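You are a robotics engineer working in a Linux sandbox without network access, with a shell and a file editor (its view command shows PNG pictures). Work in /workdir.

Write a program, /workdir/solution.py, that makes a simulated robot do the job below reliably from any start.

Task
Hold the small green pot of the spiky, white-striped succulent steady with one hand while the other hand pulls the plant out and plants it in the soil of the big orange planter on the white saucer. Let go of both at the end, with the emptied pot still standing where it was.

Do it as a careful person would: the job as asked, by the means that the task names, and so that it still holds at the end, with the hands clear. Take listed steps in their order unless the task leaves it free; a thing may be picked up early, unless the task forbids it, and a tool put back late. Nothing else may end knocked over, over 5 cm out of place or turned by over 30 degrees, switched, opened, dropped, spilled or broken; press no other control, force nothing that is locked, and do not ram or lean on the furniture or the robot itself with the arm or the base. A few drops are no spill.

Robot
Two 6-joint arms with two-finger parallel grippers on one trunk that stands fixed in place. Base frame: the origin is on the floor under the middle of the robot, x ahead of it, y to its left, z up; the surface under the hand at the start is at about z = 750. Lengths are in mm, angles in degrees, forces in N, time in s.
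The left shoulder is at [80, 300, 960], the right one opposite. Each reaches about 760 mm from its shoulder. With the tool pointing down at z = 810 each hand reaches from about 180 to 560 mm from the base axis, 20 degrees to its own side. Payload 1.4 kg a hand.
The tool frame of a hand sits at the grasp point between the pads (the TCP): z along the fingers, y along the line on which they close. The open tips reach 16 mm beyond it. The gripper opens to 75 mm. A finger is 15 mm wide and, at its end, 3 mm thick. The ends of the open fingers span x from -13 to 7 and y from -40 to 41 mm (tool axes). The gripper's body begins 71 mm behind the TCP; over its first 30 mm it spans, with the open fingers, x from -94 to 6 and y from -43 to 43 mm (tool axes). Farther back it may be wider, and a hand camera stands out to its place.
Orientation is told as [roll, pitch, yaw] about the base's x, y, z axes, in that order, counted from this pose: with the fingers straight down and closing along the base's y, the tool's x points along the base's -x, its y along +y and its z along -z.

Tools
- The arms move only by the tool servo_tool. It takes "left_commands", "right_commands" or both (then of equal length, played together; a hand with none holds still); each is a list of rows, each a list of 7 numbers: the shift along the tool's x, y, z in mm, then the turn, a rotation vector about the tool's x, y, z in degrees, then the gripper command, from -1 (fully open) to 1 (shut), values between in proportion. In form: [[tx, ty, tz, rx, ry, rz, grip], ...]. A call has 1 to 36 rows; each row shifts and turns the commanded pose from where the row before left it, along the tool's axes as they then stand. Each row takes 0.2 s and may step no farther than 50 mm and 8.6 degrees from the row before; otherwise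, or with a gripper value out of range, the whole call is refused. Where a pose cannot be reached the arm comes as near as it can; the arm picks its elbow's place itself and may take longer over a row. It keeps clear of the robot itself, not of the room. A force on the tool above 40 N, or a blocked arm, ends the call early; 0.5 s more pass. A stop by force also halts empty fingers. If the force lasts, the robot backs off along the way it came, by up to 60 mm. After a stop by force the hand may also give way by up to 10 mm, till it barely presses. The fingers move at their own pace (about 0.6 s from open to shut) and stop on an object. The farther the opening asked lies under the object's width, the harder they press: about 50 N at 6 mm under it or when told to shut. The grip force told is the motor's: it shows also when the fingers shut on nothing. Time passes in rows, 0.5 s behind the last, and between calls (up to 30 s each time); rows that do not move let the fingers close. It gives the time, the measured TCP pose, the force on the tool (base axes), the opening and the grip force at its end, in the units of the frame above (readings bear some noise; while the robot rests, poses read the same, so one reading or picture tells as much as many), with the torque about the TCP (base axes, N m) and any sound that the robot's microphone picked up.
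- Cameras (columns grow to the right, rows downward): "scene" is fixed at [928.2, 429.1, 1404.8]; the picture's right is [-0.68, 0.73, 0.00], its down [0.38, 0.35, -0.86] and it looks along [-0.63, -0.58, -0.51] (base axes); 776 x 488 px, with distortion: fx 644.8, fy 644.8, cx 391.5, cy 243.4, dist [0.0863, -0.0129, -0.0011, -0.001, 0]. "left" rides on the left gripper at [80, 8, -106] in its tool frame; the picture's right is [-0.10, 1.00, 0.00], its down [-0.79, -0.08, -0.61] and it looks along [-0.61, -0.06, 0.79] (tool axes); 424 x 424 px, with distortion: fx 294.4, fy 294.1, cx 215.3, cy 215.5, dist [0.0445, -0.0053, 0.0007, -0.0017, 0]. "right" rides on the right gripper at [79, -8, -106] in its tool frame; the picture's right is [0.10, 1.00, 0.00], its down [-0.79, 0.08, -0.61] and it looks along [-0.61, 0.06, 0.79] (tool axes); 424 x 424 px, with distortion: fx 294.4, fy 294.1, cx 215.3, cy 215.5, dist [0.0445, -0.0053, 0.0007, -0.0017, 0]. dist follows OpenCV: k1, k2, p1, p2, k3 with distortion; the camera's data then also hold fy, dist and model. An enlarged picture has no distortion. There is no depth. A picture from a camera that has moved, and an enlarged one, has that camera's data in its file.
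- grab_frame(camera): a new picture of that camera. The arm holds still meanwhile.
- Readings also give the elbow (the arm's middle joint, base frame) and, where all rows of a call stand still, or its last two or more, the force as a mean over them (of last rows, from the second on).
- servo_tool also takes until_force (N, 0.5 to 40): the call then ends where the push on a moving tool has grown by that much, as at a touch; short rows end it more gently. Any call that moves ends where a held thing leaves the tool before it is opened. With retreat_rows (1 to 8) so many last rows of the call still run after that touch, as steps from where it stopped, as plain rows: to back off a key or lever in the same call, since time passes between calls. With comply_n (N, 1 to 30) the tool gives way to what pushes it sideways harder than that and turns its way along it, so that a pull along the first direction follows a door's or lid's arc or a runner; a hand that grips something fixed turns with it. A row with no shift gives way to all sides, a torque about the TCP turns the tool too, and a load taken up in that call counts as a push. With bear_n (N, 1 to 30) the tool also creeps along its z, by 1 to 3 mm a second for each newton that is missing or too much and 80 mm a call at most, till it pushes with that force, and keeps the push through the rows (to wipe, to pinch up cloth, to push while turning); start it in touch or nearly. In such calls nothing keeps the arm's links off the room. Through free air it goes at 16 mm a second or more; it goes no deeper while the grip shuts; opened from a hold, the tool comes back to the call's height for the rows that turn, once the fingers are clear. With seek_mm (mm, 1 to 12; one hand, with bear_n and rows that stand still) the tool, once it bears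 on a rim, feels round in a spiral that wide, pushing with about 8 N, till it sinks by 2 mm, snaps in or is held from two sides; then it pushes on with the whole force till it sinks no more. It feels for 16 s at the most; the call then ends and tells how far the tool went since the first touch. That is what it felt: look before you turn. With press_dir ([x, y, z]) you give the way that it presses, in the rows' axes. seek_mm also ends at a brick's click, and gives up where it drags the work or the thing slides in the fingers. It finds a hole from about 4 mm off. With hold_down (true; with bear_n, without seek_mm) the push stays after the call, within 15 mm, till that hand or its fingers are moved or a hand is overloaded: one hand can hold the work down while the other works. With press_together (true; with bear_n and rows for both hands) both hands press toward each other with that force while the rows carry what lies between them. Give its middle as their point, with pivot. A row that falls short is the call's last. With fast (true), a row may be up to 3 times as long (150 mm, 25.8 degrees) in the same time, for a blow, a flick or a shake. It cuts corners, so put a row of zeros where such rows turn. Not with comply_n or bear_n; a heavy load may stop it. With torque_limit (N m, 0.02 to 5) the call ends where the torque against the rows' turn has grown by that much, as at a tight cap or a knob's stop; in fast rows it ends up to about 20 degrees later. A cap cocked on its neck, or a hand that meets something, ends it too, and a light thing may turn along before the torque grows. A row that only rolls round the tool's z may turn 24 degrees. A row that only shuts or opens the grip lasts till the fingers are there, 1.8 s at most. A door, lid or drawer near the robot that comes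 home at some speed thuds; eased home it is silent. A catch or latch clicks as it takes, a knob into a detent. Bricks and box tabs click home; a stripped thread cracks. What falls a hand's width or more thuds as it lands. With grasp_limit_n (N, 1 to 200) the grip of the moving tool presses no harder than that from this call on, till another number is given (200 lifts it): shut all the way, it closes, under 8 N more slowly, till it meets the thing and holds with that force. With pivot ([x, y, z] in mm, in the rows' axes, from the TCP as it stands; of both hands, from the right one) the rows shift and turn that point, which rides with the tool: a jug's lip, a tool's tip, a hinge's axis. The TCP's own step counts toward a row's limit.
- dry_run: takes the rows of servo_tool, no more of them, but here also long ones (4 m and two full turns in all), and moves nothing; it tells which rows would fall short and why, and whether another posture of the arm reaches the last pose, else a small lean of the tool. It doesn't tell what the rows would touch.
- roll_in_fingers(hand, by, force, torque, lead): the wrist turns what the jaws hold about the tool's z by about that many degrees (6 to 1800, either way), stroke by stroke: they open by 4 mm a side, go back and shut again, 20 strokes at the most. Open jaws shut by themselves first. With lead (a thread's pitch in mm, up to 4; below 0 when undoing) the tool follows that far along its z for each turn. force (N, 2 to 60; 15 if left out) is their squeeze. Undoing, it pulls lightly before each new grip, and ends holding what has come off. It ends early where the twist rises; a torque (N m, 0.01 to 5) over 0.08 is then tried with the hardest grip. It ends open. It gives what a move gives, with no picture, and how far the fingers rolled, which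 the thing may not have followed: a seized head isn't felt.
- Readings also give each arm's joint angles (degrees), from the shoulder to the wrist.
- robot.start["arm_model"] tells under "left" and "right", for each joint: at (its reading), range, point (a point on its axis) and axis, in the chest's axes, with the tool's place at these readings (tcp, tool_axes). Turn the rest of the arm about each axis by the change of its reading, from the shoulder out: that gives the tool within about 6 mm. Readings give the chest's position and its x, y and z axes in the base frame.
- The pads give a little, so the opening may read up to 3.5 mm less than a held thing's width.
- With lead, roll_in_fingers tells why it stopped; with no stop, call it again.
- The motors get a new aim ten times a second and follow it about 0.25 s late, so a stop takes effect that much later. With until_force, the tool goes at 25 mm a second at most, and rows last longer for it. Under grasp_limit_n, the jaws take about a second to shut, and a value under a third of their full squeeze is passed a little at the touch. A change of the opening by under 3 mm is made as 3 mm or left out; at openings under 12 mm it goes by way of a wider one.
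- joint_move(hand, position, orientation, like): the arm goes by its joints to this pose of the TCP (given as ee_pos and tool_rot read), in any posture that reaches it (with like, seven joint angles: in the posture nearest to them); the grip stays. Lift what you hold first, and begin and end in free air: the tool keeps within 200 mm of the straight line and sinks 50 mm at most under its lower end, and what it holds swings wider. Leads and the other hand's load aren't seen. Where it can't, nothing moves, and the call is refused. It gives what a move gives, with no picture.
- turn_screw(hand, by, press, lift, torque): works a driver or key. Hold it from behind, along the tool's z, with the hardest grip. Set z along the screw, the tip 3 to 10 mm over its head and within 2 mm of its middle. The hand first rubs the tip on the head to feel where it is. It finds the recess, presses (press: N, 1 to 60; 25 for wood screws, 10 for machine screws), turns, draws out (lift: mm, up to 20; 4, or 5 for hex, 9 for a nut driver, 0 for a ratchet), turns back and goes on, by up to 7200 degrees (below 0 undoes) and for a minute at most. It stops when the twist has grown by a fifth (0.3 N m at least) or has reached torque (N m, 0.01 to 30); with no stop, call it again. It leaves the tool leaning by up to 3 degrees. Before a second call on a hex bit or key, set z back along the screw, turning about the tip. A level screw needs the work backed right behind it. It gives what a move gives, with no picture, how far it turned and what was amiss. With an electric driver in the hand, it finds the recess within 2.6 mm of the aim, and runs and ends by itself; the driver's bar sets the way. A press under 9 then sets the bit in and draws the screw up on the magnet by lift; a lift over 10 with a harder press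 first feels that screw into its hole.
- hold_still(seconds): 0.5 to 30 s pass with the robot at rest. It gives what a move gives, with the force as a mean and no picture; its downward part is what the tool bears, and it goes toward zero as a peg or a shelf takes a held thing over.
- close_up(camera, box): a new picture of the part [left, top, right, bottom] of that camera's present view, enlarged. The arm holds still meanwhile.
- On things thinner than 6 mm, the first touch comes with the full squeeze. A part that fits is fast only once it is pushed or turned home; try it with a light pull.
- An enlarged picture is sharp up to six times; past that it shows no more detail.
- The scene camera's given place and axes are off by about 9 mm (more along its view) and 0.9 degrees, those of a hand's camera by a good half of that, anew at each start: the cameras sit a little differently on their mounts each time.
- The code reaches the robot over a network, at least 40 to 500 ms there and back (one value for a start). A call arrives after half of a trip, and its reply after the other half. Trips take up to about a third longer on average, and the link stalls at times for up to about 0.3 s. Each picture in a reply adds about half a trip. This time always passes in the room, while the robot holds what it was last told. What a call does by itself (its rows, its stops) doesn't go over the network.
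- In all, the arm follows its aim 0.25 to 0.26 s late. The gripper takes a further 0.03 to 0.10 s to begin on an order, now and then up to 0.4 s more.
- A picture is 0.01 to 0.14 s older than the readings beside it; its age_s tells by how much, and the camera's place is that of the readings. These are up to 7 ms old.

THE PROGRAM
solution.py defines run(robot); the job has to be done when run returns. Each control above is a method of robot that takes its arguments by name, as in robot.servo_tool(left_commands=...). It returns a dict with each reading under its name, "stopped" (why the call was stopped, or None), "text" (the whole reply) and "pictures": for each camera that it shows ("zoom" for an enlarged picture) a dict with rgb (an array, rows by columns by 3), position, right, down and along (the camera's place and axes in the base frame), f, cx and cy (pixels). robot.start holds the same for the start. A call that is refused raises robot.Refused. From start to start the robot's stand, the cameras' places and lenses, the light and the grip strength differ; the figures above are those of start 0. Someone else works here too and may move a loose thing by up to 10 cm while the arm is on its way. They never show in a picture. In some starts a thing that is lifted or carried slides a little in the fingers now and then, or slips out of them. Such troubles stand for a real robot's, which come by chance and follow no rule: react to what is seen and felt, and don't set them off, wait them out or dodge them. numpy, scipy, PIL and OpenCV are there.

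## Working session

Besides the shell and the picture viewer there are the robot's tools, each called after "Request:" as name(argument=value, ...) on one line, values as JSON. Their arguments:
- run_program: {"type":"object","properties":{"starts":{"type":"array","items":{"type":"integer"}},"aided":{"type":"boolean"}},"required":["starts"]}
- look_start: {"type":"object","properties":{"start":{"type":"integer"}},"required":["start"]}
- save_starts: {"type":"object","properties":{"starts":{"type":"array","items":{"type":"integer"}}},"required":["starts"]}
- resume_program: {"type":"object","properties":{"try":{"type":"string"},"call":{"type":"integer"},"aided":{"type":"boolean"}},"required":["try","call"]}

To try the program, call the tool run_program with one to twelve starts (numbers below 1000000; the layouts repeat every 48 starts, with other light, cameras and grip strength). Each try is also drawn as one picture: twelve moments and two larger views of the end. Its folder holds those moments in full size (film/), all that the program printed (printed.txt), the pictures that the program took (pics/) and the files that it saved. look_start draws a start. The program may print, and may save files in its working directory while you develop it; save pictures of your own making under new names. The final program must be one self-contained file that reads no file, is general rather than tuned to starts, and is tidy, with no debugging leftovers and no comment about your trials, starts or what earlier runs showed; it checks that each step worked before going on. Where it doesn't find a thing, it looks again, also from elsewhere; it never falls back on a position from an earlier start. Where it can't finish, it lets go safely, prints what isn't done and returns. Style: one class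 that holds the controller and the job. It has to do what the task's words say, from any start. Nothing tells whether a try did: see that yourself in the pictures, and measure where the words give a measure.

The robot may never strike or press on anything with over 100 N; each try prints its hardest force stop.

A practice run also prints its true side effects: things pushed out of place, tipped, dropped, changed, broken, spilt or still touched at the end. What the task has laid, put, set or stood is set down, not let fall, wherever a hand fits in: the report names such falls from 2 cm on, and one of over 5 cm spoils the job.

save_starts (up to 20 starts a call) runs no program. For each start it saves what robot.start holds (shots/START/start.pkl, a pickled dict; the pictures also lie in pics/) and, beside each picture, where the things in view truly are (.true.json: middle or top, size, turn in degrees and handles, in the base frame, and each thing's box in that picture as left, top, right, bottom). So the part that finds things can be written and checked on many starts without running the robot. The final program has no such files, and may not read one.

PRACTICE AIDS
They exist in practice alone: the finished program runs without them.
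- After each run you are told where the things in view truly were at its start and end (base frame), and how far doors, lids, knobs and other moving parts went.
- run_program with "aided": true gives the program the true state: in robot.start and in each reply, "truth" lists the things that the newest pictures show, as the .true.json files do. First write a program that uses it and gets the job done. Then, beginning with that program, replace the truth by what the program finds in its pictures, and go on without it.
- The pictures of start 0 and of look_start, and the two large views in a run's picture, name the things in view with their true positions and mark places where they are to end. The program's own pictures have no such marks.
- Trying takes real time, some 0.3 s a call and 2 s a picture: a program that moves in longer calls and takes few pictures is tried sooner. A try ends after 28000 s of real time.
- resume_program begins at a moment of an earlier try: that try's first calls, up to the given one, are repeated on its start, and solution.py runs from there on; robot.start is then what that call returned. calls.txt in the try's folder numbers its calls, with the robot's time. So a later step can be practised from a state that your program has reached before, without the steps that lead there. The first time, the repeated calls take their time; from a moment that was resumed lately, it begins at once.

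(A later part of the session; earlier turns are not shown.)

```bash
cd /workdir; cat dev/job.py
```

```text
"""Repots the striped succulent: the left hand steadies its pot, the right one plants it in the orange planter.

Lengths are in mm and angles in degrees. The arms' readings are off by more than the job allows, so each hand
measures what it is about to touch with its own camera, in the posture in which it will touch it.
"""
from contextlib import suppress
from itertools import product
from types import SimpleNamespace

import cv2
import numpy as np
from scipy.ndimage import map_coordinates
from scipy.optimize import least_squares
from scipy.signal import find_peaks
from scipy.spatial import ConvexHull
from scipy.spatial.transform import Rotation

UP = np.array([0.0, 0.0, 1.0])
FLAT = np.array([1.0, 1.0, 0.0])
FINGERS_DOWN = np.diag([-1.0, 1.0, -1.0])
HANDS = ("left", "right")
OPEN = 75.0
TABLE_Z = 750.0
TRAVEL_Z = 1055.0

# The hand on the pot lies camera-up, which keeps its fingers and body under the other hand.
HOLD_PITCH, HOLD_HEIGHT, HOLD_BACK, HOLD_FORCE = 44.0, 39.0, 20.0, 15.0
PRESS = 12.0
# The other hand reaches a little past and under the rosette's middle, which puts that amid the fingers' faces.
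GRIP_HEADING, GRIP_PAST, GRIP_UNDER, GRIP_FORCE = 40.0, 5.0, 5.0, 35.0
GRIP_PITCHES = (25, 22, 19, 16)
MIDDLE_OVER_POT, MIDDLE_OVER_ROOT, MIDDLE_OVER_NECK = 88.0, 85.0, 33.0
STANDING_Z, LYING_Z, LYING_TILT = TABLE_Z + MIDDLE_OVER_ROOT, TABLE_Z + 29, 84.0
SOIL_UNDER_RIM, PLANT_DEPTH, TWIST = 35.0, 52.0, 15.0

# Points on the fingers, body, wrist and camera of the open hand, in tool axes.
HAND = np.array([(x, side * y, z) for xs, y, z in (
    ((-5, 7), 41, 16), ((-30, 7), 45, -12), ((-94, -45, 7), 62, -60), ((-94, 7), 44, -92),
    ((-75, -15), 30, -150), ((-75, -15), 30, -200), ((45, 100), 18, -115)) for x in xs for side in (-1, 0, 1)])


class Trouble(Exception):
    pass


def turn(degrees):
    return Rotation.from_rotvec(degrees, degrees=True).as_matrix()


def turn_of(matrix):
    return Rotation.from_matrix(matrix).as_rotvec(degrees=True)


def norm(v):
    return np.linalg.norm(v)


def unit(v):
    return v / norm(v)


def wrap(angle, period=360):
    return (angle + period / 2) % period - period / 2


def ahead(heading):
    return turn(heading * UP)[:, 0]


def heading_of(v):
    return np.degrees(np.arctan2(v[1], v[0]))


def at_height(point, z):
    return np.array([point[0], point[1], z])


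def aim(heading, pitch):
    """Tool axes that point along a heading, pitched below the horizontal, with the camera underneath."""
    return turn(heading * UP) @ turn([0, pitch - 90, 0]) @ FINGERS_DOWN


LEFT_READY = np.array([430.0, 300.0, 930.0]), aim(80, 100)


def lean_of(axes):
    """The shortest turn from the vertical to the z of these axes."""
    pivot = np.cross(UP, axes[:, 2])
    return turn(pivot / max(norm(pivot), 1e-9) * np.degrees(np.arctan2(norm(pivot), axes[2, 2])))


def arm_of(start, hand):
    model, chest = start["arm_model"][hand], np.array(start["chest position"])
    used = [i for i, axis in enumerate(model["axis"]) if np.any(axis)]
    rest, limits, points, pivots = (np.array(model[key])[used] for key in ("at", "range", "point", "axis"))
    return SimpleNamespace(rest=rest, limits=limits, points=points + chest, pivots=pivots,
                           tcp=np.array(model["tcp"]) + chest, tool=np.array(model["tool_axes"]).T)


def nearest(arm, at, axes, spare):
    """The nearest pose that leaves every joint some angle to spare and the elbow bent, and how far off it is."""
    def reached(angles):
        p, r = arm.tcp, arm.tool
        for point, matrix in zip(arm.points[::-1], turn(arm.pivots * (angles - arm.rest)[:, None])[::-1]):
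            p, r = point + matrix @ (p - point), matrix @ r
        return p, r

    def miss(angles):
        p, r = reached(angles)
        return np.r_[p - at, turn_of(r @ axes.T)]

    low, high = arm.limits[:, 0] + spare, arm.limits[:, 1] - spare
    low[2] = 15 + 4 * spare
    best = least_squares(miss, arm.rest, bounds=(low, high), max_nfev=40)
    return reached(best.x), norm(best.fun)


def view_of(picture, shift=0.0):
    f = picture["f"]
    axes = np.array([picture[key] for key in ("right", "down", "along")]).T
    return SimpleNamespace(
        rgb=cv2.GaussianBlur(picture["rgb"].astype(np.float32), (0, 0), 0.8),
        size=np.array(picture["rgb"].shape[1::-1]),
        eye=np.array(picture["position"], float) + shift,
        axes=Rotation.from_matrix(axes).as_matrix(),
        lens=np.array([[f, 0, picture["cx"]], [0, picture.get("fy", f), picture["cy"]], [0, 0, 1]]),
        dist=np.array(picture.get("dist", np.zeros(5)), float))


def project(view, points):
    q = (points - view.eye) @ view.axes
    depth = np.maximum(q[..., 2], 1.0)
    x, y = q[..., 0] / depth, q[..., 1] / depth
    k1, k2, p1, p2, k3 = view.dist
    r2 = np.minimum(x * x + y * y, 4.0)
    gain = 1 + r2 * (k1 + r2 * (k2 + r2 * k3))
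    bent = np.stack([x * gain + 2 * p1 * x * y + p2 * (r2 + 2 * x * x),
                     y * gain + 2 * p2 * x * y + p1 * (r2 + 2 * y * y)], -1)
    return bent * view.lens.diagonal()[:2] + view.lens[:2, 2]


def ray(view, uv):
    x, y = cv2.undistortPoints(np.array(uv, float).reshape(1, 1, 2), view.lens, view.dist).ravel()
    return unit(view.axes @ [x, y, 1])


def pixels_per_mm(view, point):
    return view.lens[0, 0] / max((point - view.eye) @ view.axes[:, 2], 30.0)


def shows(view, point):
    uv = project(view, point)
    return np.all((uv > 0) & (uv < view.size))


def box_round(view, point, half):
    k = min(half * pixels_per_mm(view, point), view.size.min() / 2)
    middle = np.clip(project(view, point), k, view.size - k)
    return [int(v) for v in (*(middle - k), *(middle + k))]


def sample(image, uv):
    if image.ndim == 3:
        return np.stack([sample(image[..., c], uv) for c in range(image.shape[2])], -1)
    return map_coordinates(image, [uv[..., 1], uv[..., 0]], order=1, cval=np.nan)


def green(view):
    r, g, b = np.log(np.moveaxis(view.rgb, 2, 0) + 6)
    return np.clip((g - 0.58 * r - 0.42 * b - 0.03) / 0.17, 0, 1)


def orange(view):
    r, g, _ = np.moveaxis(view.rgb, 2, 0)
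    return np.clip(((r - g) / (r + g + 12) - 0.2) / 0.15, 0, 1)


def ring(half, radius, z, n):
    """A square with rounded corners, which is a circle where the radius is half its width."""
    angle = np.radians(90 * (np.arange(4)[:, None] + (np.arange(n) + 0.5) / n)).ravel()
    corner = np.repeat([[1, 1], [-1, 1], [-1, -1], [1, -1]], n, axis=0) * (half - radius)
    return np.c_[corner + radius * np.c_[np.cos(angle), np.sin(angle)], np.full(4 * n, z)]


def patch(radius, step, heights):
    """Points that fill a level disc at each of these heights."""
    across = range(-radius, radius + 1, step)
    return np.array([(x, y, z) for x in across for y in across for z in heights if np.hypot(x, y) <= radius])


def vessel(top, foot, height, rounding, **traits):
    """The traits: a name, a colour, the z of the foot, the width of the lip, the share of the outline that must
    match, and the sine of the lowest angle from which the far rim shows behind what grows inside."""
    n = 4 if rounding < 1 else 9
    corners = np.vstack([ring(top, rounding * top, height, n), ring(foot, rounding * foot, 0, n)])
    return SimpleNamespace(corners=corners, top=top, height=height, grain=height / 40,
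                           yaws=(0, 30, -30) if rounding < 1 else (0,), **traits)


POT = vessel(25.3, 20.5, 58.0, 0.26, name="the small green pot", colour=green, z=TABLE_Z, lip=0.0, share=0.5,
             far_rim=0.3)
PLANTER = vessel(77.5, 48.0, 121.0, 1.0, name="the orange planter", colour=orange, z=TABLE_Z + 4, lip=3.0,
                 share=0.3, far_rim=0.0)


def outline(view, shape, foot, axes):
    """Points of the vessel where its colour ends in the picture, and the picture's outward directions there."""
    corners, n = shape.corners, len(shape.corners) // 2
    uv = project(view, foot + corners @ axes.T)
    eye = axes.T @ (view.eye - foot)
    hull = ConvexHull(uv, qhull_options="QJ").vertices
    edges = {frozenset(edge): (*edge, uv.mean(0), 0.0) for edge in zip(hull, np.roll(hull, -1))}
    for i in range(n):
        j, sight = (i + 1) % n, unit(eye - corners[i])
        facing = unit(np.cross(corners[j] - corners[i], corners[i] - corners[i + n])) @ sight
        if facing > 0.2:
            edges.setdefault(frozenset((i, j)), (i, j, uv[i + n], shape.lip))
        elif sight[2] < shape.far_rim:
            edges.pop(frozenset((i, j)), None)
    points, normals = [], []
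    for a, b, inside, inset in edges.values():
        normal = unit((uv[b] - uv[a])[::-1] * [1, -1])
        count = max(1, round(norm(corners[b] - corners[a]) / shape.grain))
        along = corners[a] + np.outer((np.arange(count) + 0.5) / count, corners[b] - corners[a])
        points.append(along * (1 - FLAT * inset / shape.top))
        normals.append(np.tile(normal * np.sign(normal @ (uv[a] - inside)), (count, 1)))
    return np.vstack(points), np.vstack(normals)


def search(view, colour, shape, foot, axes, reach, depth=0.0):
    """Slides the outline over the picture round a guess, set back by depth. Gives the best contrast and its foot."""
    half = axes[:, 2] * shape.height / 2
    sight = foot + half - view.eye
    middle = view.eye + sight + unit(sight) * depth
    k, centre = pixels_per_mm(view, middle), project(view, middle)
    points, normals = outline(view, shape, middle - half, axes)
    uv = project(view, middle - half + points @ axes.T) - centre
    r, slide = int(np.abs(uv).max() + 3 * shape.grain * k) + 2, int(reach * k)
    if r > 2 * view.size.max():
        return 0.0, foot
    stencil = np.zeros((2 * r + 1, 2 * r + 1), np.float32)
    for out in (-2.1, -1.4, -0.7, 0.7, 1.4, 2.1):
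        at = np.round(uv + out * shape.grain * k * normals + r).astype(int)
        np.add.at(stencil, (at[:, 1], at[:, 0]), -np.sign(out) / (3 * len(uv)))
    part = cv2.getRectSubPix(colour, (2 * (r + slide) + 1,) * 2, tuple(map(float, centre)))
    _, score, _, corner = cv2.minMaxLoc(cv2.matchTemplate(part, stencil, cv2.TM_CCORR))
    return score, view.eye + ray(view, centre + corner - slide) * (norm(sight) + depth) - half


def guesses(view, shape, foot, axes, reach):
    """Where the outline sits best in the picture at each of five distances, best first."""
    colour = shape.colour(view)
    found = [search(view, colour, shape, foot, axes, reach, depth) for depth in np.linspace(-0.7, 0.7, 5) * reach]
    return [foot for _, foot in sorted(found, key=lambda f: -f[0])]


def fit(view, shape, foot, axes, give, slack=100.0):
    """Draws the outline onto the picture's edges. Gives the share of it that matches, and the pose.

    give tells by how many degrees the vessel may be expected to turn about x, y and z, slack how far to shift.
    """
    colour, first_foot, first_axes = shape.colour(view), foot, axes
    for span in (3.5, 3, 2, 1.5, 1, 1):
        points, normals = outline(view, shape, foot, axes)
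        uv = project(view, foot + points @ axes.T)
        k = pixels_per_mm(view, foot + UP * shape.height / 2) * shape.grain
        wide = max(3, round(1.5 * k))
        steps = np.arange(-int(2 * span * k) - wide - 1, int(2 * span * k) + wide + 2) / 2
        track = uv[:, None] + steps[:, None] * normals[:, None]
        tint, rgb = sample(colour, track), np.nan_to_num(sample(view.rgb, track))
        total = np.cumsum(np.pad(np.nan_to_num(tint), ((0, 0), (1, 0))), 1)
        i = np.arange(wide, len(steps) - wide)
        drop = (total[:, i] - total[:, i - wide] - total[:, i + wide + 1] + total[:, i + 1]) / wide
        sharp = np.linalg.norm(rgb[:, i + 2] - rgb[:, i - 2], axis=2)
        j = (drop * np.sqrt(sharp) * (1 - 0.3 * (steps[i] / (span * k)) ** 2)).argmax(1)
        strength = drop[np.arange(len(j)), j]
        visible = np.isfinite(tint).all(1)
        good = visible & (strength > 0.15) & (j > 0) & (j < len(i) - 1)
        if good.sum() < 20:
            return 0.0, foot, axes
        edge = uv + steps[i][j][:, None] * normals

        def moved(x):
            turned = turn(x[3:]) @ axes
            return foot + x[:3] + (axes - turned)[:, 2] * shape.height / 2, turned

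        def misses(at, turned):
            return ((project(view, at + points @ turned.T) - edge) * normals).sum(1) / k

        def cost(x):
            at, turned = moved(x)
            e = misses(at, turned)[good] / (0.25 * span)
            return np.r_[np.sign(e) * np.sqrt(np.log1p(e * e) * strength[good]),
                         turn_of(turned @ first_axes.T) / give, (at - first_foot) / slack]

        foot, axes = moved(least_squares(cost, np.zeros(6), method="lm", max_nfev=100).x)
    matched = good & (np.abs(misses(foot, axes)) < max(0.45, 0.8 / k))
    return matched.sum() / max(visible.sum(), 0.6 * len(visible)), foot, axes


def on_table(view, shape, foot):
    """The place on the table where the vessel is seen in the same direction."""
    sight = foot + UP * shape.height / 2 - view.eye
    return foot + sight * (shape.z - foot[2]) / sight[2]


def scan(view, shape):
    """The likeliest places of the vessel on the table, best first."""
    colour, found = shape.colour(view), []
    for x in range(350, 751, 100):
        for y in range(-400, 401, 100):
            tile = np.array([x, y, shape.z])
            if shows(view, tile + UP * shape.height / 2):
                for yaw in shape.yaws:
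                    score, foot = search(view, colour, shape, tile, turn(yaw * UP), 60)
                    found.append((score, on_table(view, shape, foot), yaw))
    places = []
    for score, foot, yaw in sorted(found, key=lambda f: -f[0]):
        if all(norm(np.cross(unit(foot - view.eye), other - foot)) > shape.top for other, _ in places):
            places.append((foot, yaw))
    return places[:4]


def rosette(angle):
    """The fan of leaves as seen from the side, one mm to a pixel, round its middle."""
    u, v = np.mgrid[-45:46, -45:46]
    cos, sin, _ = ahead(angle)
    up, side = cos * u + sin * v + MIDDLE_OVER_NECK, np.abs(cos * v - sin * u)
    inside = (up > 0) & (side < np.where(up > 7, 2.5 + 0.8 * up, 3.3))
    return np.float32(inside * np.clip((54 - np.hypot(up, side)) / 22, 0, 0.9))


def lying(heading):
    """The axes of the plant on its side, with its leaves toward a heading."""
    return turn(heading * UP) @ turn([0, LYING_TILT, 0])


class Repotter:
    def __init__(self, robot):
        self.robot = robot
        self.now = dict(robot.start)
        self.arm = {hand: arm_of(robot.start, hand) for hand in HANDS}
        self.command = {hand: self.pose(hand) for hand in HANDS}
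        self.opening = {hand: OPEN for hand in HANDS}
        self.mount = {hand: np.zeros(3) for hand in HANDS}
        self.lean = {hand: np.eye(3) for hand in HANDS}
        self.pot = self.bed = self.held = None
        self.pulled = False

    # Moving

    def pose(self, hand):
        tilt = Rotation.from_euler("xyz", self.now[hand + "_tool_rot"], degrees=True).as_matrix()
< truncated lines 354-622 >
... PRESS), axes)], 4)

    def check_pot_held(self):
        if not 40 < self.width("left") < 56:
            raise Trouble("the left hand has no hold of the pot")

    def release_pot(self):
        self.relax("left")
        self.jaws("left", OPEN)
        at, axes = self.command["left"]
        back = -unit(axes[:, 2] * FLAT)
        self.follow("left", [(at + 45 * back + 30 * UP, axes), LEFT_READY], 12)

    # The plant

    def shut_on(self, middle, axes, pitch):
        """Grips the plant and keeps its pose in tool axes."""
        if not 44 < self.jaws("right", 0, GRIP_FORCE) < 68:
            raise Trouble("the right hand didn't get hold of the plant")
        at, hand = self.pose("right")[0], self.lean["right"].T @ self.pose("right")[1]
        self.held = SimpleNamespace(middle=hand.T @ (middle - at) * [1, 0, 1], axes=hand.T @ axes, pitch=pitch)

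    def holding(self, middle, axes):
        """The pose of the hand that gives the plant this pose."""
        hand = axes @ self.held.axes.T
        return middle - hand @ self.held.middle, hand

    def take_plant(self):
        """Takes the plant out of its pot, or from the table if it has slipped and the pot's mouth shows no soil."""
        foot, yaw, facing = self.pot.foot, self.pot.yaw, turn(GRIP_HEADING * UP)

        def pose(back, up, pitch):
            at = foot + (MIDDLE_OVER_POT - GRIP_UNDER + up) * UP + (GRIP_PAST - back) * facing[:, 0]
            return at, aim(GRIP_HEADING, pitch)

        self.press_pot()
        self.follow("right", [(at_height(pose(150, 0, 0)[0], TRAVEL_Z), aim(GRIP_HEADING, 35))])
        self.go("right", *pose(100, 60, 40), 8)
        foot, yaw = self.measure("right", POT, foot, yaw, 45, 3)
        if self.pulled and self.greenness(foot - 10 * facing[:, 0] + patch(12, 2, [POT.height])).mean() > 0.65:
            return self.pick_up()
        pitch = self.choose("right", GRIP_PITCHES, lambda pitch: [pose(0, 0, pitch), pose(0, 70, pitch)])
        for back, reach, give in ((70, 20, 3), (35, 8, 1)):
            self.go("right", *pose(back, 0, pitch))
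            foot, yaw = self.measure("right", POT, foot, yaw, reach, give)
        self.go("right", *pose(0, 0, pitch), within=2, pace=8)
        self.shut_on(foot + MIDDLE_OVER_POT * UP, facing, pitch)
        self.pulled = True
        self.pull_out()

    def pull_out(self):
        """Draws the root ball straight up out of the pot, then lifts it past the left hand's camera."""
        start, axes = self.pose("right")
        for _ in range(12):
            self.check_pot_held()
            risen = self.pose("right")[0][2] - start[2]
            if risen > POT.height + 4:
                at, aside = self.command["right"][0], ahead(self.pot.heading)
                return self.follow("right", [(at + 40 * aside + 10 * UP, axes),
                                             (at_height(at + 70 * aside, TRAVEL_Z), axes)], 12)
            goal = start + min(risen + 20, POT.height + 14) * UP
            self.follow("right", [self.corrected("right", goal, axes)], 4)
        raise Trouble("the plant doesn't come out")

    def check_hold(self):
        """Sees how the plant now sits in the fingers."""
        held = self.held
        at, hand = self.pose("right")[0], self.lean["right"].T @ self.pose("right")[1]
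        match, middle, lean = self.find_rosette(at + hand @ held.middle, hand @ held.axes, 25, 36)
        if match < 0.25:
            raise Trouble("the plant sits badly in the fingers")
        held.middle = hand.T @ (middle - at) * [1, 0, 1]
        held.axes = held.axes @ turn([lean - np.clip(lean, -5, 5), 0, 0])

    def in_soil(self, foot, depth):
        """The hand's pose when the root ball reaches so far into the soil of the planter with this foot."""
        up = PLANTER.height - SOIL_UNDER_RIM - depth + MIDDLE_OVER_ROOT
        return self.holding(foot + self.bed.offset + up * UP, turn(self.bed.heading * UP))

    def carry(self):
        """Takes the plant over the planter, and follows that if it has been moved."""
        self.lean["right"] = self.bed.lean
        for _ in range(3):
            at, axes = self.in_soil(self.bed.foot, 0)
            self.follow("right", [(at_height(at, TRAVEL_Z), self.bed.lean @ axes)], 12)
            shift = self.planter_shift()
            if not shift.any():
                return
            self.plan_bed(self.bed.foot + shift, self.bed.sighted + shift, self.bed.leaves)
        raise Trouble("the planter doesn't stay in its place")

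    def plant(self):
        """Works the root ball down into the soil with small twists."""
        bed, foot = self.bed, self.bed.foot
        goal, upright = self.in_soil(foot, 0)
        self.go("right", *self.in_soil(foot, -SOIL_UNDER_RIM - 25), 4, 10)
        self.go("right", *self.in_soil(foot, -8), 3, 10)
        for _ in range(16):
            now = self.pose("right")[0]
            depth = self.in_soil(foot, 0)[0][2] - now[2]
            if depth < 25:
                with suppress(Trouble):
                    foot, _ = self.measure("right", PLANTER, bed.foot, 0, 0, 0.2, 3, 0.15)
                # Once the soil holds the root ball, a sideways push would only tip the plant in the fingers.
                goal = self.in_soil(foot, 0)[0] if depth < 10 else now
            at, axes = self.corrected("right", at_height(goal, now[2]), bed.lean @ upright)
            aside = (at - now) * FLAT
            low = max(at[2] - np.clip(PLANT_DEPTH - depth, 0, 12), now[2] - 25)
            self.follow("right", [
                (at_height(now + aside / max(norm(aside) / 6, 1), z), turn(twist * UP) @ axes) for z, twist in zip(
                    np.linspace(at[2], low, 5)[[1, 2, 3, 4, 4]], (TWIST, -TWIST, TWIST, -TWIST, 0))])
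            if depth > PLANT_DEPTH - 4:
                return
        raise Trouble("the root ball doesn't go all the way into the soil")

    def release_plant(self):
        self.held = None
        self.relax("right")
        self.jaws("right", OPEN)
        at, axes = self.pose("right")
        self.go("right", at + 25 * UP, self.lean["right"].T @ axes, 3, 5)
        self.follow("right", [(at + 90 * UP - 30 * ahead(self.bed.heading), axes),
                              (at_height(at - 90 * ahead(self.bed.heading), TRAVEL_Z), axes)], 15)

    # A fallen plant

    def posts(self):
        """What stands round the work as upright cylinders: foot, radius and z of the top. The first two are green."""
        pot, planter, wrist = self.pot.foot, self.bed.foot, -ahead(self.pot.heading)
        return [(pot, 36, pot[2] + 60), (planter + self.bed.neighbour + 95 * UP, 46, planter[2] + 175),
                (planter, 90, planter[2] + 20), (planter, 80, planter[2] + PLANTER.height),
                (pot + 45 * wrist, 20, pot[2] + 200), (pot + 75 * wrist, 55, pot[2] + 110),
                (pot + 150 * wrist, 60, pot[2] + 220)]

    def clearance(self, poses):
        """How far the right hand stays from the posts in these poses. Below zero too where it would meet the table."""
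        points = np.vstack([at + HAND @ axes.T for at, axes in poses])
        if points[:, 2].min() < TABLE_Z:
            return -100.0
        return min(np.maximum(np.hypot(*(points - foot)[:, :2].T) - radius, points[:, 2] - top).min()
                   for foot, radius, top in self.posts())

    def free_place(self):
        """A place on the table before the gap between pot and planter."""
        return at_height(0.68 * self.pot.foot + 0.32 * self.bed.foot - 75 * ahead(0), LYING_Z)

    def find_fallen(self):
        """Looks for the plant on the table from one place after another.

        Gives the middle of its rosette and the heading in which it lies, which is None if it stands.
        """
        for shift in ((0, 0, 0), (120, 0, 0), (0, -130, 0), (0, 110, 0), (200, -40, 0), (120, -250, 0)):
            place = self.free_place() + shift
            with suppress(Trouble):
                self.survey(place, 70, self.bearing("right", place), 85)
                match, place, _ = self.find_rosette(place, turn([0, 90, 0]), 200, 180, self.posts()[:2])
                if match > 0.2:
                    return self.size_up(place)
        raise Trouble("the fallen plant wasn't found")

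    def size_up(self, place):
        """Two views agree on the place of the leaves only at their true height. Their edges meet at the neck."""
        grid = np.dstack([*np.mgrid[-80:81, -80:81], np.zeros((161, 161))])
        planes, middles = np.array([grid + at_height(place, z) for z in (LYING_Z, STANDING_Z)]), []
        for back, steepest in ((150, 50), (80, 85)):
            self.survey(place, back, self.bearing("right", place), steepest)
            images = self.greenness(planes, self.posts()[:2]) + 1e-6
            middles.append(np.array([np.average(plane, (0, 1), np.dstack([image] * 3))
                                     for plane, image in zip(planes, images)]))
        if_lying, if_standing = np.linalg.norm(middles[0] - middles[1], axis=1)
        if min(if_lying, if_standing) > 25 or images[0].sum() < 400:
            raise Trouble("what shows green there isn't the plant")
        if if_standing < if_lying:
            return middles[1][1], None
        slopes, offsets = np.dstack(np.gradient(images[0])), (middles[1][0] - planes[0])[..., :2]
        from_neck = np.linalg.lstsq(slopes.reshape(-1, 2), (slopes * offsets).sum(2).ravel(), rcond=None)[0]
        return middles[1][0], heading_of(from_neck)

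    def over(self, middle, axes, pitch, *heights):
        """The hand's poses so far above its grip on a plant with this middle and these axes."""
        hand = axes @ aim(0, pitch)
        return [(middle + hand @ [GRIP_UNDER, 0, GRIP_PAST] + up * UP, hand) for up in heights]

    def plan_grasp(self, middle, heading):
        """The plant's axes and the pitch of the clearest grip that is within reach and also serves for planting."""
        axes, step = (turn(self.bearing("right", middle) * UP), 22) if heading is None else (lying(heading), 8)
        rated = []
        for roll, pitch in product(range(-3, 4), (25, 31, 19)):
            rolled = axes @ turn(roll * step * UP)
            room = self.clearance(self.over(middle, rolled, pitch, 0, 70))
            if room > 0:
                rated.append((4 * abs(roll) - min(room, 25), (rolled, pitch)))
        grasps = [grasp for _, grasp in sorted(rated, key=lambda r: r[0])]
        return self.choose("right", grasps, lambda grasp: self.over(middle, *grasp, 0, 70)
                           + self.planting_poses(grasp[1], self.bed.heading))

    def pick_up(self):
        """Takes the plant up from the table and holds it upright."""
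        middle, heading = self.find_fallen()
        axes, pitch = self.plan_grasp(middle, heading)
        (above, hand), = self.over(middle, axes, pitch, 140)
        self.follow("right", [(above, self.lean["right"] @ hand)])
        for _ in range(2):
            self.go("right", *self.over(middle, axes, pitch, 50)[0], 2, 10)
            match, better, _ = self.find_rosette(middle, axes, 20, 24, () if heading is None else self.posts()[:2])
            middle = better if match > 0.45 else middle
        self.go("right", *self.over(middle, axes, pitch, 0)[0], 6, 6)
        self.shut_on(middle, axes, pitch)
        (at, hand), place = self.command["right"], self.free_place()
        steep = aim(self.bearing("right", place), pitch if heading is None else 70)
        self.follow("right", [(at + 75 * UP, hand), (at_height(place, 1010), steep),
                              (at_height(place, TRAVEL_Z), aim(self.bed.heading, pitch))], 10)

    def put_down(self):
        """Stands the plant on the table and lets go."""
        at, hand = self.holding(at_height(self.free_place(), STANDING_Z), turn(GRIP_HEADING * UP))
        self.follow("right", [(at_height(self.command["right"][0], TRAVEL_Z), self.command["right"][1]),
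                              (at_height(at, TRAVEL_Z), self.lean["right"] @ hand)], 12)
        self.go("right", at + 25 * UP, hand, 3, 10)
        at, axes = self.command["right"]
        self.follow("right", [(at - 40 * UP, axes)], 5)
        self.held = None
        self.jaws("right", OPEN)
        self.follow("right", [(at + 50 * UP, axes)], 8)

    # The job

    def transplant(self):
        if not self.held:
            self.take_plant()
        self.check_hold()
        self.carry()
        self.plant()

    def regroup(self):
        """Brings the right hand back up after a trouble, open unless it still holds the plant."""
        if self.held and self.jaws("right", 0, GRIP_FORCE) < 44:
            self.held = None
        if not self.held:
            self.jaws("right", OPEN)
        self.rise("right")

    def check_result(self):
        bed = self.bed
        self.survey(bed.foot, 110, bed.heading, 60)
        foot, _ = self.measure("right", PLANTER, bed.foot, 0, 25, 3)
        middle = foot + bed.offset + (PLANTER.height - SOIL_UNDER_RIM - PLANT_DEPTH + MIDDLE_OVER_ROOT) * UP
        if self.greenness(middle + patch(18, 3, [0])).mean() < 0.25:
            raise Trouble("the plant isn't seen standing in the planter")
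        if norm(self.locate(POT, "left")[0] - self.pot.sighted) > 40:
            raise Trouble("the pot isn't seen where it stood")

    def let_go(self):
        """Frees both hands. A plant that is still held is first stood on the table."""
        with suppress(Trouble, self.robot.Refused):
            self.regroup()
            if self.held:
                self.put_down()
        with suppress(Trouble, self.robot.Refused):
            if self.opening["left"] < OPEN:
                self.release_pot()

    def persist(self, step, *remedies, times=3):
        """Does a step. Where it fails, applies the remedies and tries again."""
        for _ in range(times - 1):
            try:
                return step()
            except Trouble as trouble:
                print(f"Trying again: {trouble}.")
            for remedy in remedies:
                remedy()
        return step()

    def run(self):
        undone = "holding the pot and moving the plant"
        try:
            for hand in HANDS:
                self.persist(lambda: self.find_fingers(hand), lambda: self.rise(hand))
            self.find_pot()
            self.persist(self.survey_planter)
            self.persist(self.hold_pot, self.release_pot, self.find_pot)
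            undone = "moving the plant into the planter"
            self.persist(self.transplant, self.regroup, times=5)
            undone = "letting go and checking the result"
            self.release_plant()
            self.release_pot()
            self.persist(self.check_result, times=2)
            print("The succulent stands in the planter and its empty pot where it was.")
        except (Trouble, self.robot.Refused) as trouble:
            self.let_go()
            print(f"Not done: {undone}, because {trouble}.")


def run(robot):
    Repotter(robot).run()
```

```bash
cd /workdir; sed -n 350,625p dev/job.py
```

```text
    # Moving

    def pose(self, hand):
        tilt = Rotation.from_euler("xyz", self.now[hand + "_tool_rot"], degrees=True).as_matrix()
        return np.array(self.now[hand + "_ee_pos"]), tilt @ FINGERS_DOWN

    def width(self, hand):
        return self.now[hand + "_gripper_width"]

    def bearing(self, hand, point):
        return heading_of(point - self.arm[hand].points[0])

    def play(self, hand, steps, **options):
        rows = [[*map(float, step), float(1 - 2 * self.opening[hand] / OPEN)] for step in steps]
        for i in range(0, len(rows), 36):
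            self.now.update(self.robot.servo_tool(**{hand + "_commands": rows[i:i + 36]}, **options))
            if self.now["stopped"]:
                self.command = {side: self.pose(side) for side in HANDS}
                raise Trouble(f"the move was {self.now['stopped'].split(';')[0]}")

    def follow(self, hand, poses, pace=25.0):
        """Leads the commanded pose through these poses on straight lines."""
        at, axes = self.command[hand]
        steps = []
        for goal, goal_axes in poses:
            (goal, goal_axes), lack = nearest(self.arm[hand], goal, goal_axes, 1.0)
            if lack > 15:
                raise Trouble(f"the {hand} hand can't reach far enough")
            swing = turn_of(axes.T @ goal_axes)
            count = int(max(norm(goal - at) / pace, norm(swing) / 6)) + 1
            for _ in range(count):
                steps.append(np.r_[axes.T @ (goal - at), swing] / count)
                axes = axes @ turn(swing / count)
            at = goal
        self.command[hand] = (at, axes)
        self.play(hand, steps)

    def miss(self, hand, at):
        """What the hand lacks of a place. A little along the arm is let pass: it costs the elbow a wide swing."""
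        miss, outward = at - self.pose(hand)[0], ahead(self.bearing(hand, at))
        return miss - outward * np.clip(miss @ outward, -2, 2)

    def corrected(self, hand, at, axes):
        """The command that makes up for most of what the soft arm still misses of a pose."""
        swing = turn(0.6 * turn_of(axes @ self.pose(hand)[1].T))
        return self.command[hand][0] + 0.75 * self.miss(hand, at), swing @ self.command[hand][1]

    def go(self, hand, at, upright_axes, within=3.0, pace=20.0):
        """Brings the hand to a pose in free air and corrects it till the readings agree."""
        axes = self.lean[hand] @ upright_axes
        self.follow(hand, [(at, axes)], pace)
        for _ in range(8):
            if norm(self.miss(hand, at)) < within and norm(turn_of(axes @ self.pose(hand)[1].T)) < 1 + within / 4:
                return
            better = self.corrected(hand, at, axes)
            if norm(better[0] - at) > 25:
                break
            self.follow(hand, [better], 10)
        if norm(self.miss(hand, at)) > within + 7:
            raise Trouble(f"the {hand} hand is held back")

    def relax(self, hand):
        """Commands the pose that the hand has, so that the arm won't spring when the fingers move."""
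        self.follow(hand, [self.pose(hand)], 5)

    def jaws(self, hand, opening, force=200):
        self.opening[hand] = opening
        self.play(hand, [np.zeros(6)], grasp_limit_n=force)
        return self.width(hand)

    def reaches(self, hand, poses):
        return all(nearest(self.arm[hand], at, self.lean[hand] @ axes, 4.0)[1] < 0.5 for at, axes in poses)

    def choose(self, hand, options, poses_of):
        """The first of the options whose poses are all within reach."""
        for option in options:
            if self.reaches(hand, poses_of(option)):
                return option
        raise Trouble(f"the {hand} hand has no posture for the work")

    def rise(self, hand):
        at, axes = self.command[hand]
        self.follow(hand, [(at_height(at, max(at[2], 1000)), axes)], 15)

    # Looking

    def look(self, camera, box=None):
        if box is None:
            picture = self.robot.grab_frame(camera=camera)["pictures"][camera]
        else:
            picture = self.robot.close_up(camera=camera, box=box)["pictures"]["zoom"]
        return view_of(picture, self.pose(camera)[1] @ self.mount[camera] if camera in HANDS else 0.0)

    def find_fingers(self, hand):
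        """Learns how the camera sits on the hand from where it sees the fingertips at two openings."""
        views, tips = [], []
        at, axes = self.pose(hand)
        for opening in (26, OPEN):
            half = self.jaws(hand, opening) / 2 + 1
            views.append(self.look(hand, [85, 70, 345, 330]))
            tips += [[6, -half, 16], [6, half, 16]]
        tips = at + np.array(sorted(tips, key=lambda tip: tip[1])) @ axes.T
        change = np.log(views[0].rgb + 10) - np.log(views[1].rgb + 10)
        change -= np.median(change, axis=(0, 1))
        change = np.linalg.norm(change, axis=2) + 2 * np.abs(change[..., 0] - change[..., 2])
        mask = cv2.morphologyEx(np.uint8(change > 0.2), cv2.MORPH_OPEN, np.ones((3, 3)))
        _, labels, stats, _ = cv2.connectedComponentsWithStats(mask)
        mask = (labels > 0) & (stats[labels, cv2.CC_STAT_AREA] > 1500)
        skyline = np.where(mask.any(0), mask.argmax(0), len(mask))
        seen = []
        for u in find_peaks(-skyline, prominence=25, distance=40)[0]:
            near = np.arange(max(u - 12, 0), min(u + 13, len(skyline)))
            seen.append([np.average(near, weights=np.maximum(skyline[u] + 4 - skyline[near], 0)), skyline[u]])
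        if len(seen) == 4:
            best = least_squares(lambda shift: (project(views[1], tips - axes @ shift) - seen).ravel(), np.zeros(3))
            if np.abs(best.fun).max() < 3 and norm(best.x) < 20:
                self.mount[hand] = best.x
                return
        raise Trouble(f"the {hand} camera doesn't see the fingertips")

    def spot(self, camera, shape):
        """Looks for a vessel anywhere on the table. Gives its foot and yaw, or None."""
        wide = self.look(camera)
        for foot, yaw in scan(wide, shape):
            if shows(wide, foot + UP * shape.height / 2):
                view = self.look(camera, box_round(wide, foot + UP * shape.height / 2, 1.6 * shape.top + 30))
                foot = guesses(view, shape, foot, turn(yaw * UP), 40)[0]
                share, foot, axes = fit(view, shape, foot, turn(yaw * UP), np.array([1, 1, 15]))
                if share > shape.share and abs(foot[2] - shape.z) < 60:
                    return on_table(view, shape, foot), wrap(heading_of(axes[:, 0]), 90)
        return None

    def locate(self, shape, hand):
        """Finds a vessel with the scene camera, else from several places with this hand's camera too."""
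        found, side = self.spot("scene", shape), 1 if hand == "left" else -1
        for y, heading in ((300, 0), (200, -20), (300, -35), (400, 20)):
            if found:
                return found
            self.rise(hand)
            self.follow(hand, [(np.array([420, side * y, TRAVEL_Z]), aim(side * heading, 65))])
            found = self.spot("scene", shape) or self.spot(hand, shape)
        if not found:
            raise Trouble(f"{shape.name} wasn't found")
        return found

    def measure(self, hand, shape, foot, yaw, reach, give, slack=100.0, share=None):
        """Measures a vessel near a guess, in the terms of this hand's readings. Gives its foot and yaw.

        The vessel stands upright, so its seeming lean is the hand's own, which is kept for later moves.
        """
        tcp, lean = self.pose(hand)[0], self.lean[hand]
        foot, axes = tcp + lean @ (foot - tcp), lean @ turn(yaw * UP)
        view = self.look(hand)
        feet = guesses(view, shape, foot, axes, reach)[:3] if reach else []
        if shape is POT:
            view = self.look(hand, box_round(view, feet[0] + UP * shape.height / 2, 2.4 * shape.top))
        matched, foot, axes = max((fit(view, shape, f, axes, np.array([give, give, 10]), slack)
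                                   for f in feet + [foot]), key=lambda result: result[0])
        lean = lean_of(axes)
        foot = tcp + lean.T @ (foot - tcp)
        if matched < (share or shape.share) or norm(turn_of(lean)) > 16 or abs(foot[2] - shape.z) > 50:
            raise Trouble(f"the {hand} hand doesn't see {shape.name}")
        self.lean[hand] = lean
        return foot, heading_of(lean.T @ axes[:, 0])

    def seen(self, view, points):
        """Where points, given in the terms of the right hand's readings, lie in its camera's view."""
        tcp = self.pose("right")[0]
        return project(view, tcp + (points - tcp) @ self.lean["right"].T)

    def greenness(self, points, hidden=()):
        """How much green the right camera sees at these points. It is blind within the hidden posts."""
        view = self.look("right")
        image = green(view)
        for foot, radius, top in hidden:
            rings = np.vstack([ring(radius, radius, z, 4) for z in (foot[2], top)]) + foot * FLAT
            cv2.fillConvexPoly(image, cv2.convexHull(np.int32(self.seen(view, rings).clip(-1e4, 1e4))), 0.0)
        return np.nan_to_num(sample(image, self.seen(view, points)))

    def find_rosette(self, middle, axes, reach, most, hidden=()):
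        """Looks for the rosette in the yz plane of these axes, shifted by up to reach and leaning by up to most.

        Gives the match, its middle and its lean about x.
        """
        u, v = np.mgrid[-reach - 45:reach + 46, -reach - 45:reach + 46]
        plane = middle + u[..., None] * axes[:, 2] - v[..., None] * axes[:, 1]
        image, found = self.greenness(plane, hidden), []
        for angle in range(-most, most + 1, 3):
            fan = rosette(angle)
            unlike, _, (j, i), _ = cv2.minMaxLoc(cv2.matchTemplate(image, fan, cv2.TM_SQDIFF))
            found.append((1 - unlike / np.sum(fan ** 2), plane[i + 45, j + 45], angle))
        return max(found, key=lambda f: f[0])

    def survey(self, point, back, heading, steepest):
        """Takes the right hand high up before a point and tips its camera down toward it."""
        over = at_height(point - back * ahead(heading), 1000)
        pitch = self.choose("right", range(steepest, 29, -5), lambda pitch: [(over, aim(heading, pitch))])
        self.rise("right")
        self.go("right", over, aim(heading, pitch), 8)

    # The planter

    def survey_planter(self):
        """Measures the planter from above and from the side, and chooses a free place in its soil."""
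        foot = sighted = self.locate(PLANTER, "right")[0]
        self.survey(foot, 90, self.bearing("right", foot) + 20, 70)
        foot, _ = self.measure("right", PLANTER, foot, 0, 50, 3)
        leaves = patch(84, 4, PLANTER.height + np.array([10, 20, 30, 40]))
        leaves = leaves[self.greenness(foot + leaves) > 0.6]
        self.plan_bed(foot, sighted, leaves)

        heading = self.bed.heading
        beside, axes = foot - 80 * ahead(heading) + UP * (PLANTER.height + 78), aim(heading, GRIP_PITCHES[0])
        self.follow("right", [(beside + 40 * UP, self.lean["right"] @ axes)])
        self.go("right", beside, axes, 5)
        foot, _ = self.measure("right", PLANTER, foot, 0, 25, 3)
        self.plan_bed(foot, sighted, leaves[self.greenness(foot + leaves) > 0.6])
        self.follow("right", [(at_height(beside - 40 * ahead(heading), TRAVEL_Z), aim(heading, 40))])
        if self.planter_shift().any() or norm((foot - sighted) * FLAT) > 65:
            raise Trouble("the cameras don't agree on the planter's place")

    def plan_bed(self, foot, sighted, leaves):
        """Plans the planting away from the leaves of what grows there already."""
        bearing = self.bearing("right", foot)
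        crowded = len(leaves) > 60
        taken = heading_of(leaves.mean(0)) if crowded else bearing
        self.bed = SimpleNamespace(foot=foot, sighted=sighted, leaves=leaves, lean=self.lean["right"],
                                   neighbour=64 * crowded * ahead(taken), offset=-14 * crowded * ahead(taken))
        headings = sorted(np.arange(-60, 61, 5) + bearing,
                          key=lambda h: abs(h - bearing) / 100 + max(abs(wrap(h - taken)) - 75, 0))
        pitch = self.held.pitch if self.held else GRIP_PITCHES[0]
        self.bed.heading = self.choose("right", headings, lambda heading: self.planting_poses(pitch, heading))

    def planting_poses(self, pitch, heading):
        return [(self.bed.foot + self.bed.offset + (PLANTER.height + up) * UP, aim(heading + twist, pitch))
                for up, twist in ((105, 0), (45, TWIST), (45, -TWIST), (-10, TWIST), (-10, -TWIST))]

    def planter_shift(self):
        """How far the scene camera shows the planter to have been moved since it was measured."""
        found = self.spot("scene", PLANTER)
        if found and 12 < norm(found[0] - self.bed.sighted) < 130:
            return found[0] - self.bed.sighted
        return np.zeros(3)

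    # The pot

    def find_pot(self):
        foot, yaw = self.locate(POT, "left")
        self.pot = SimpleNamespace(foot=foot, yaw=yaw, sighted=foot)

    def hold_pot(self):
        foot, yaw = self.pot.foot, self.pot.yaw

        def pose(heading, back, up):
            return (foot + (HOLD_HEIGHT + up) * UP - (HOLD_BACK + back) * ahead(heading),
                    aim(heading + 180, 180 - HOLD_PITCH))

        self.follow("left", [LEFT_READY])
        for back, up, reach, give, within in ((95, 95, 60, 3, 8), (70, 35, 20, 3, 5), (50, 10, 12, 2, 3),
                                              (0, 0, 0, 0, 1.5)):
            headings = sorted(np.arange(-120, -59, 2), key=lambda h: abs(wrap(h - yaw, 90)) + abs(h + 90) / 10)
            self.pot.heading = self.choose("left", headings, lambda h: [pose(h, back, up), pose(h, 0, 0)])
            self.go("left", *pose(self.pot.heading, back, up), within, 20 if reach else 10)
            if reach:
                foot, yaw = self.measure("left", POT, foot, yaw, reach, give)
        self.relax("left")
        self.jaws("left", 0, HOLD_FORCE)
        self.check_pot_held()
        self.pot.foot, self.pot.yaw = at_height(foot, POT.z), self.pot.heading + 90

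    def press_pot(self):
        at, axes = self.command["left"]
        self.follow("left", [(at_height(at, self.pose("left")[0][2] - PRESS), axes)], 4)

    def check_pot_held(self):
        if not 40 < self.width("left") < 56:
```

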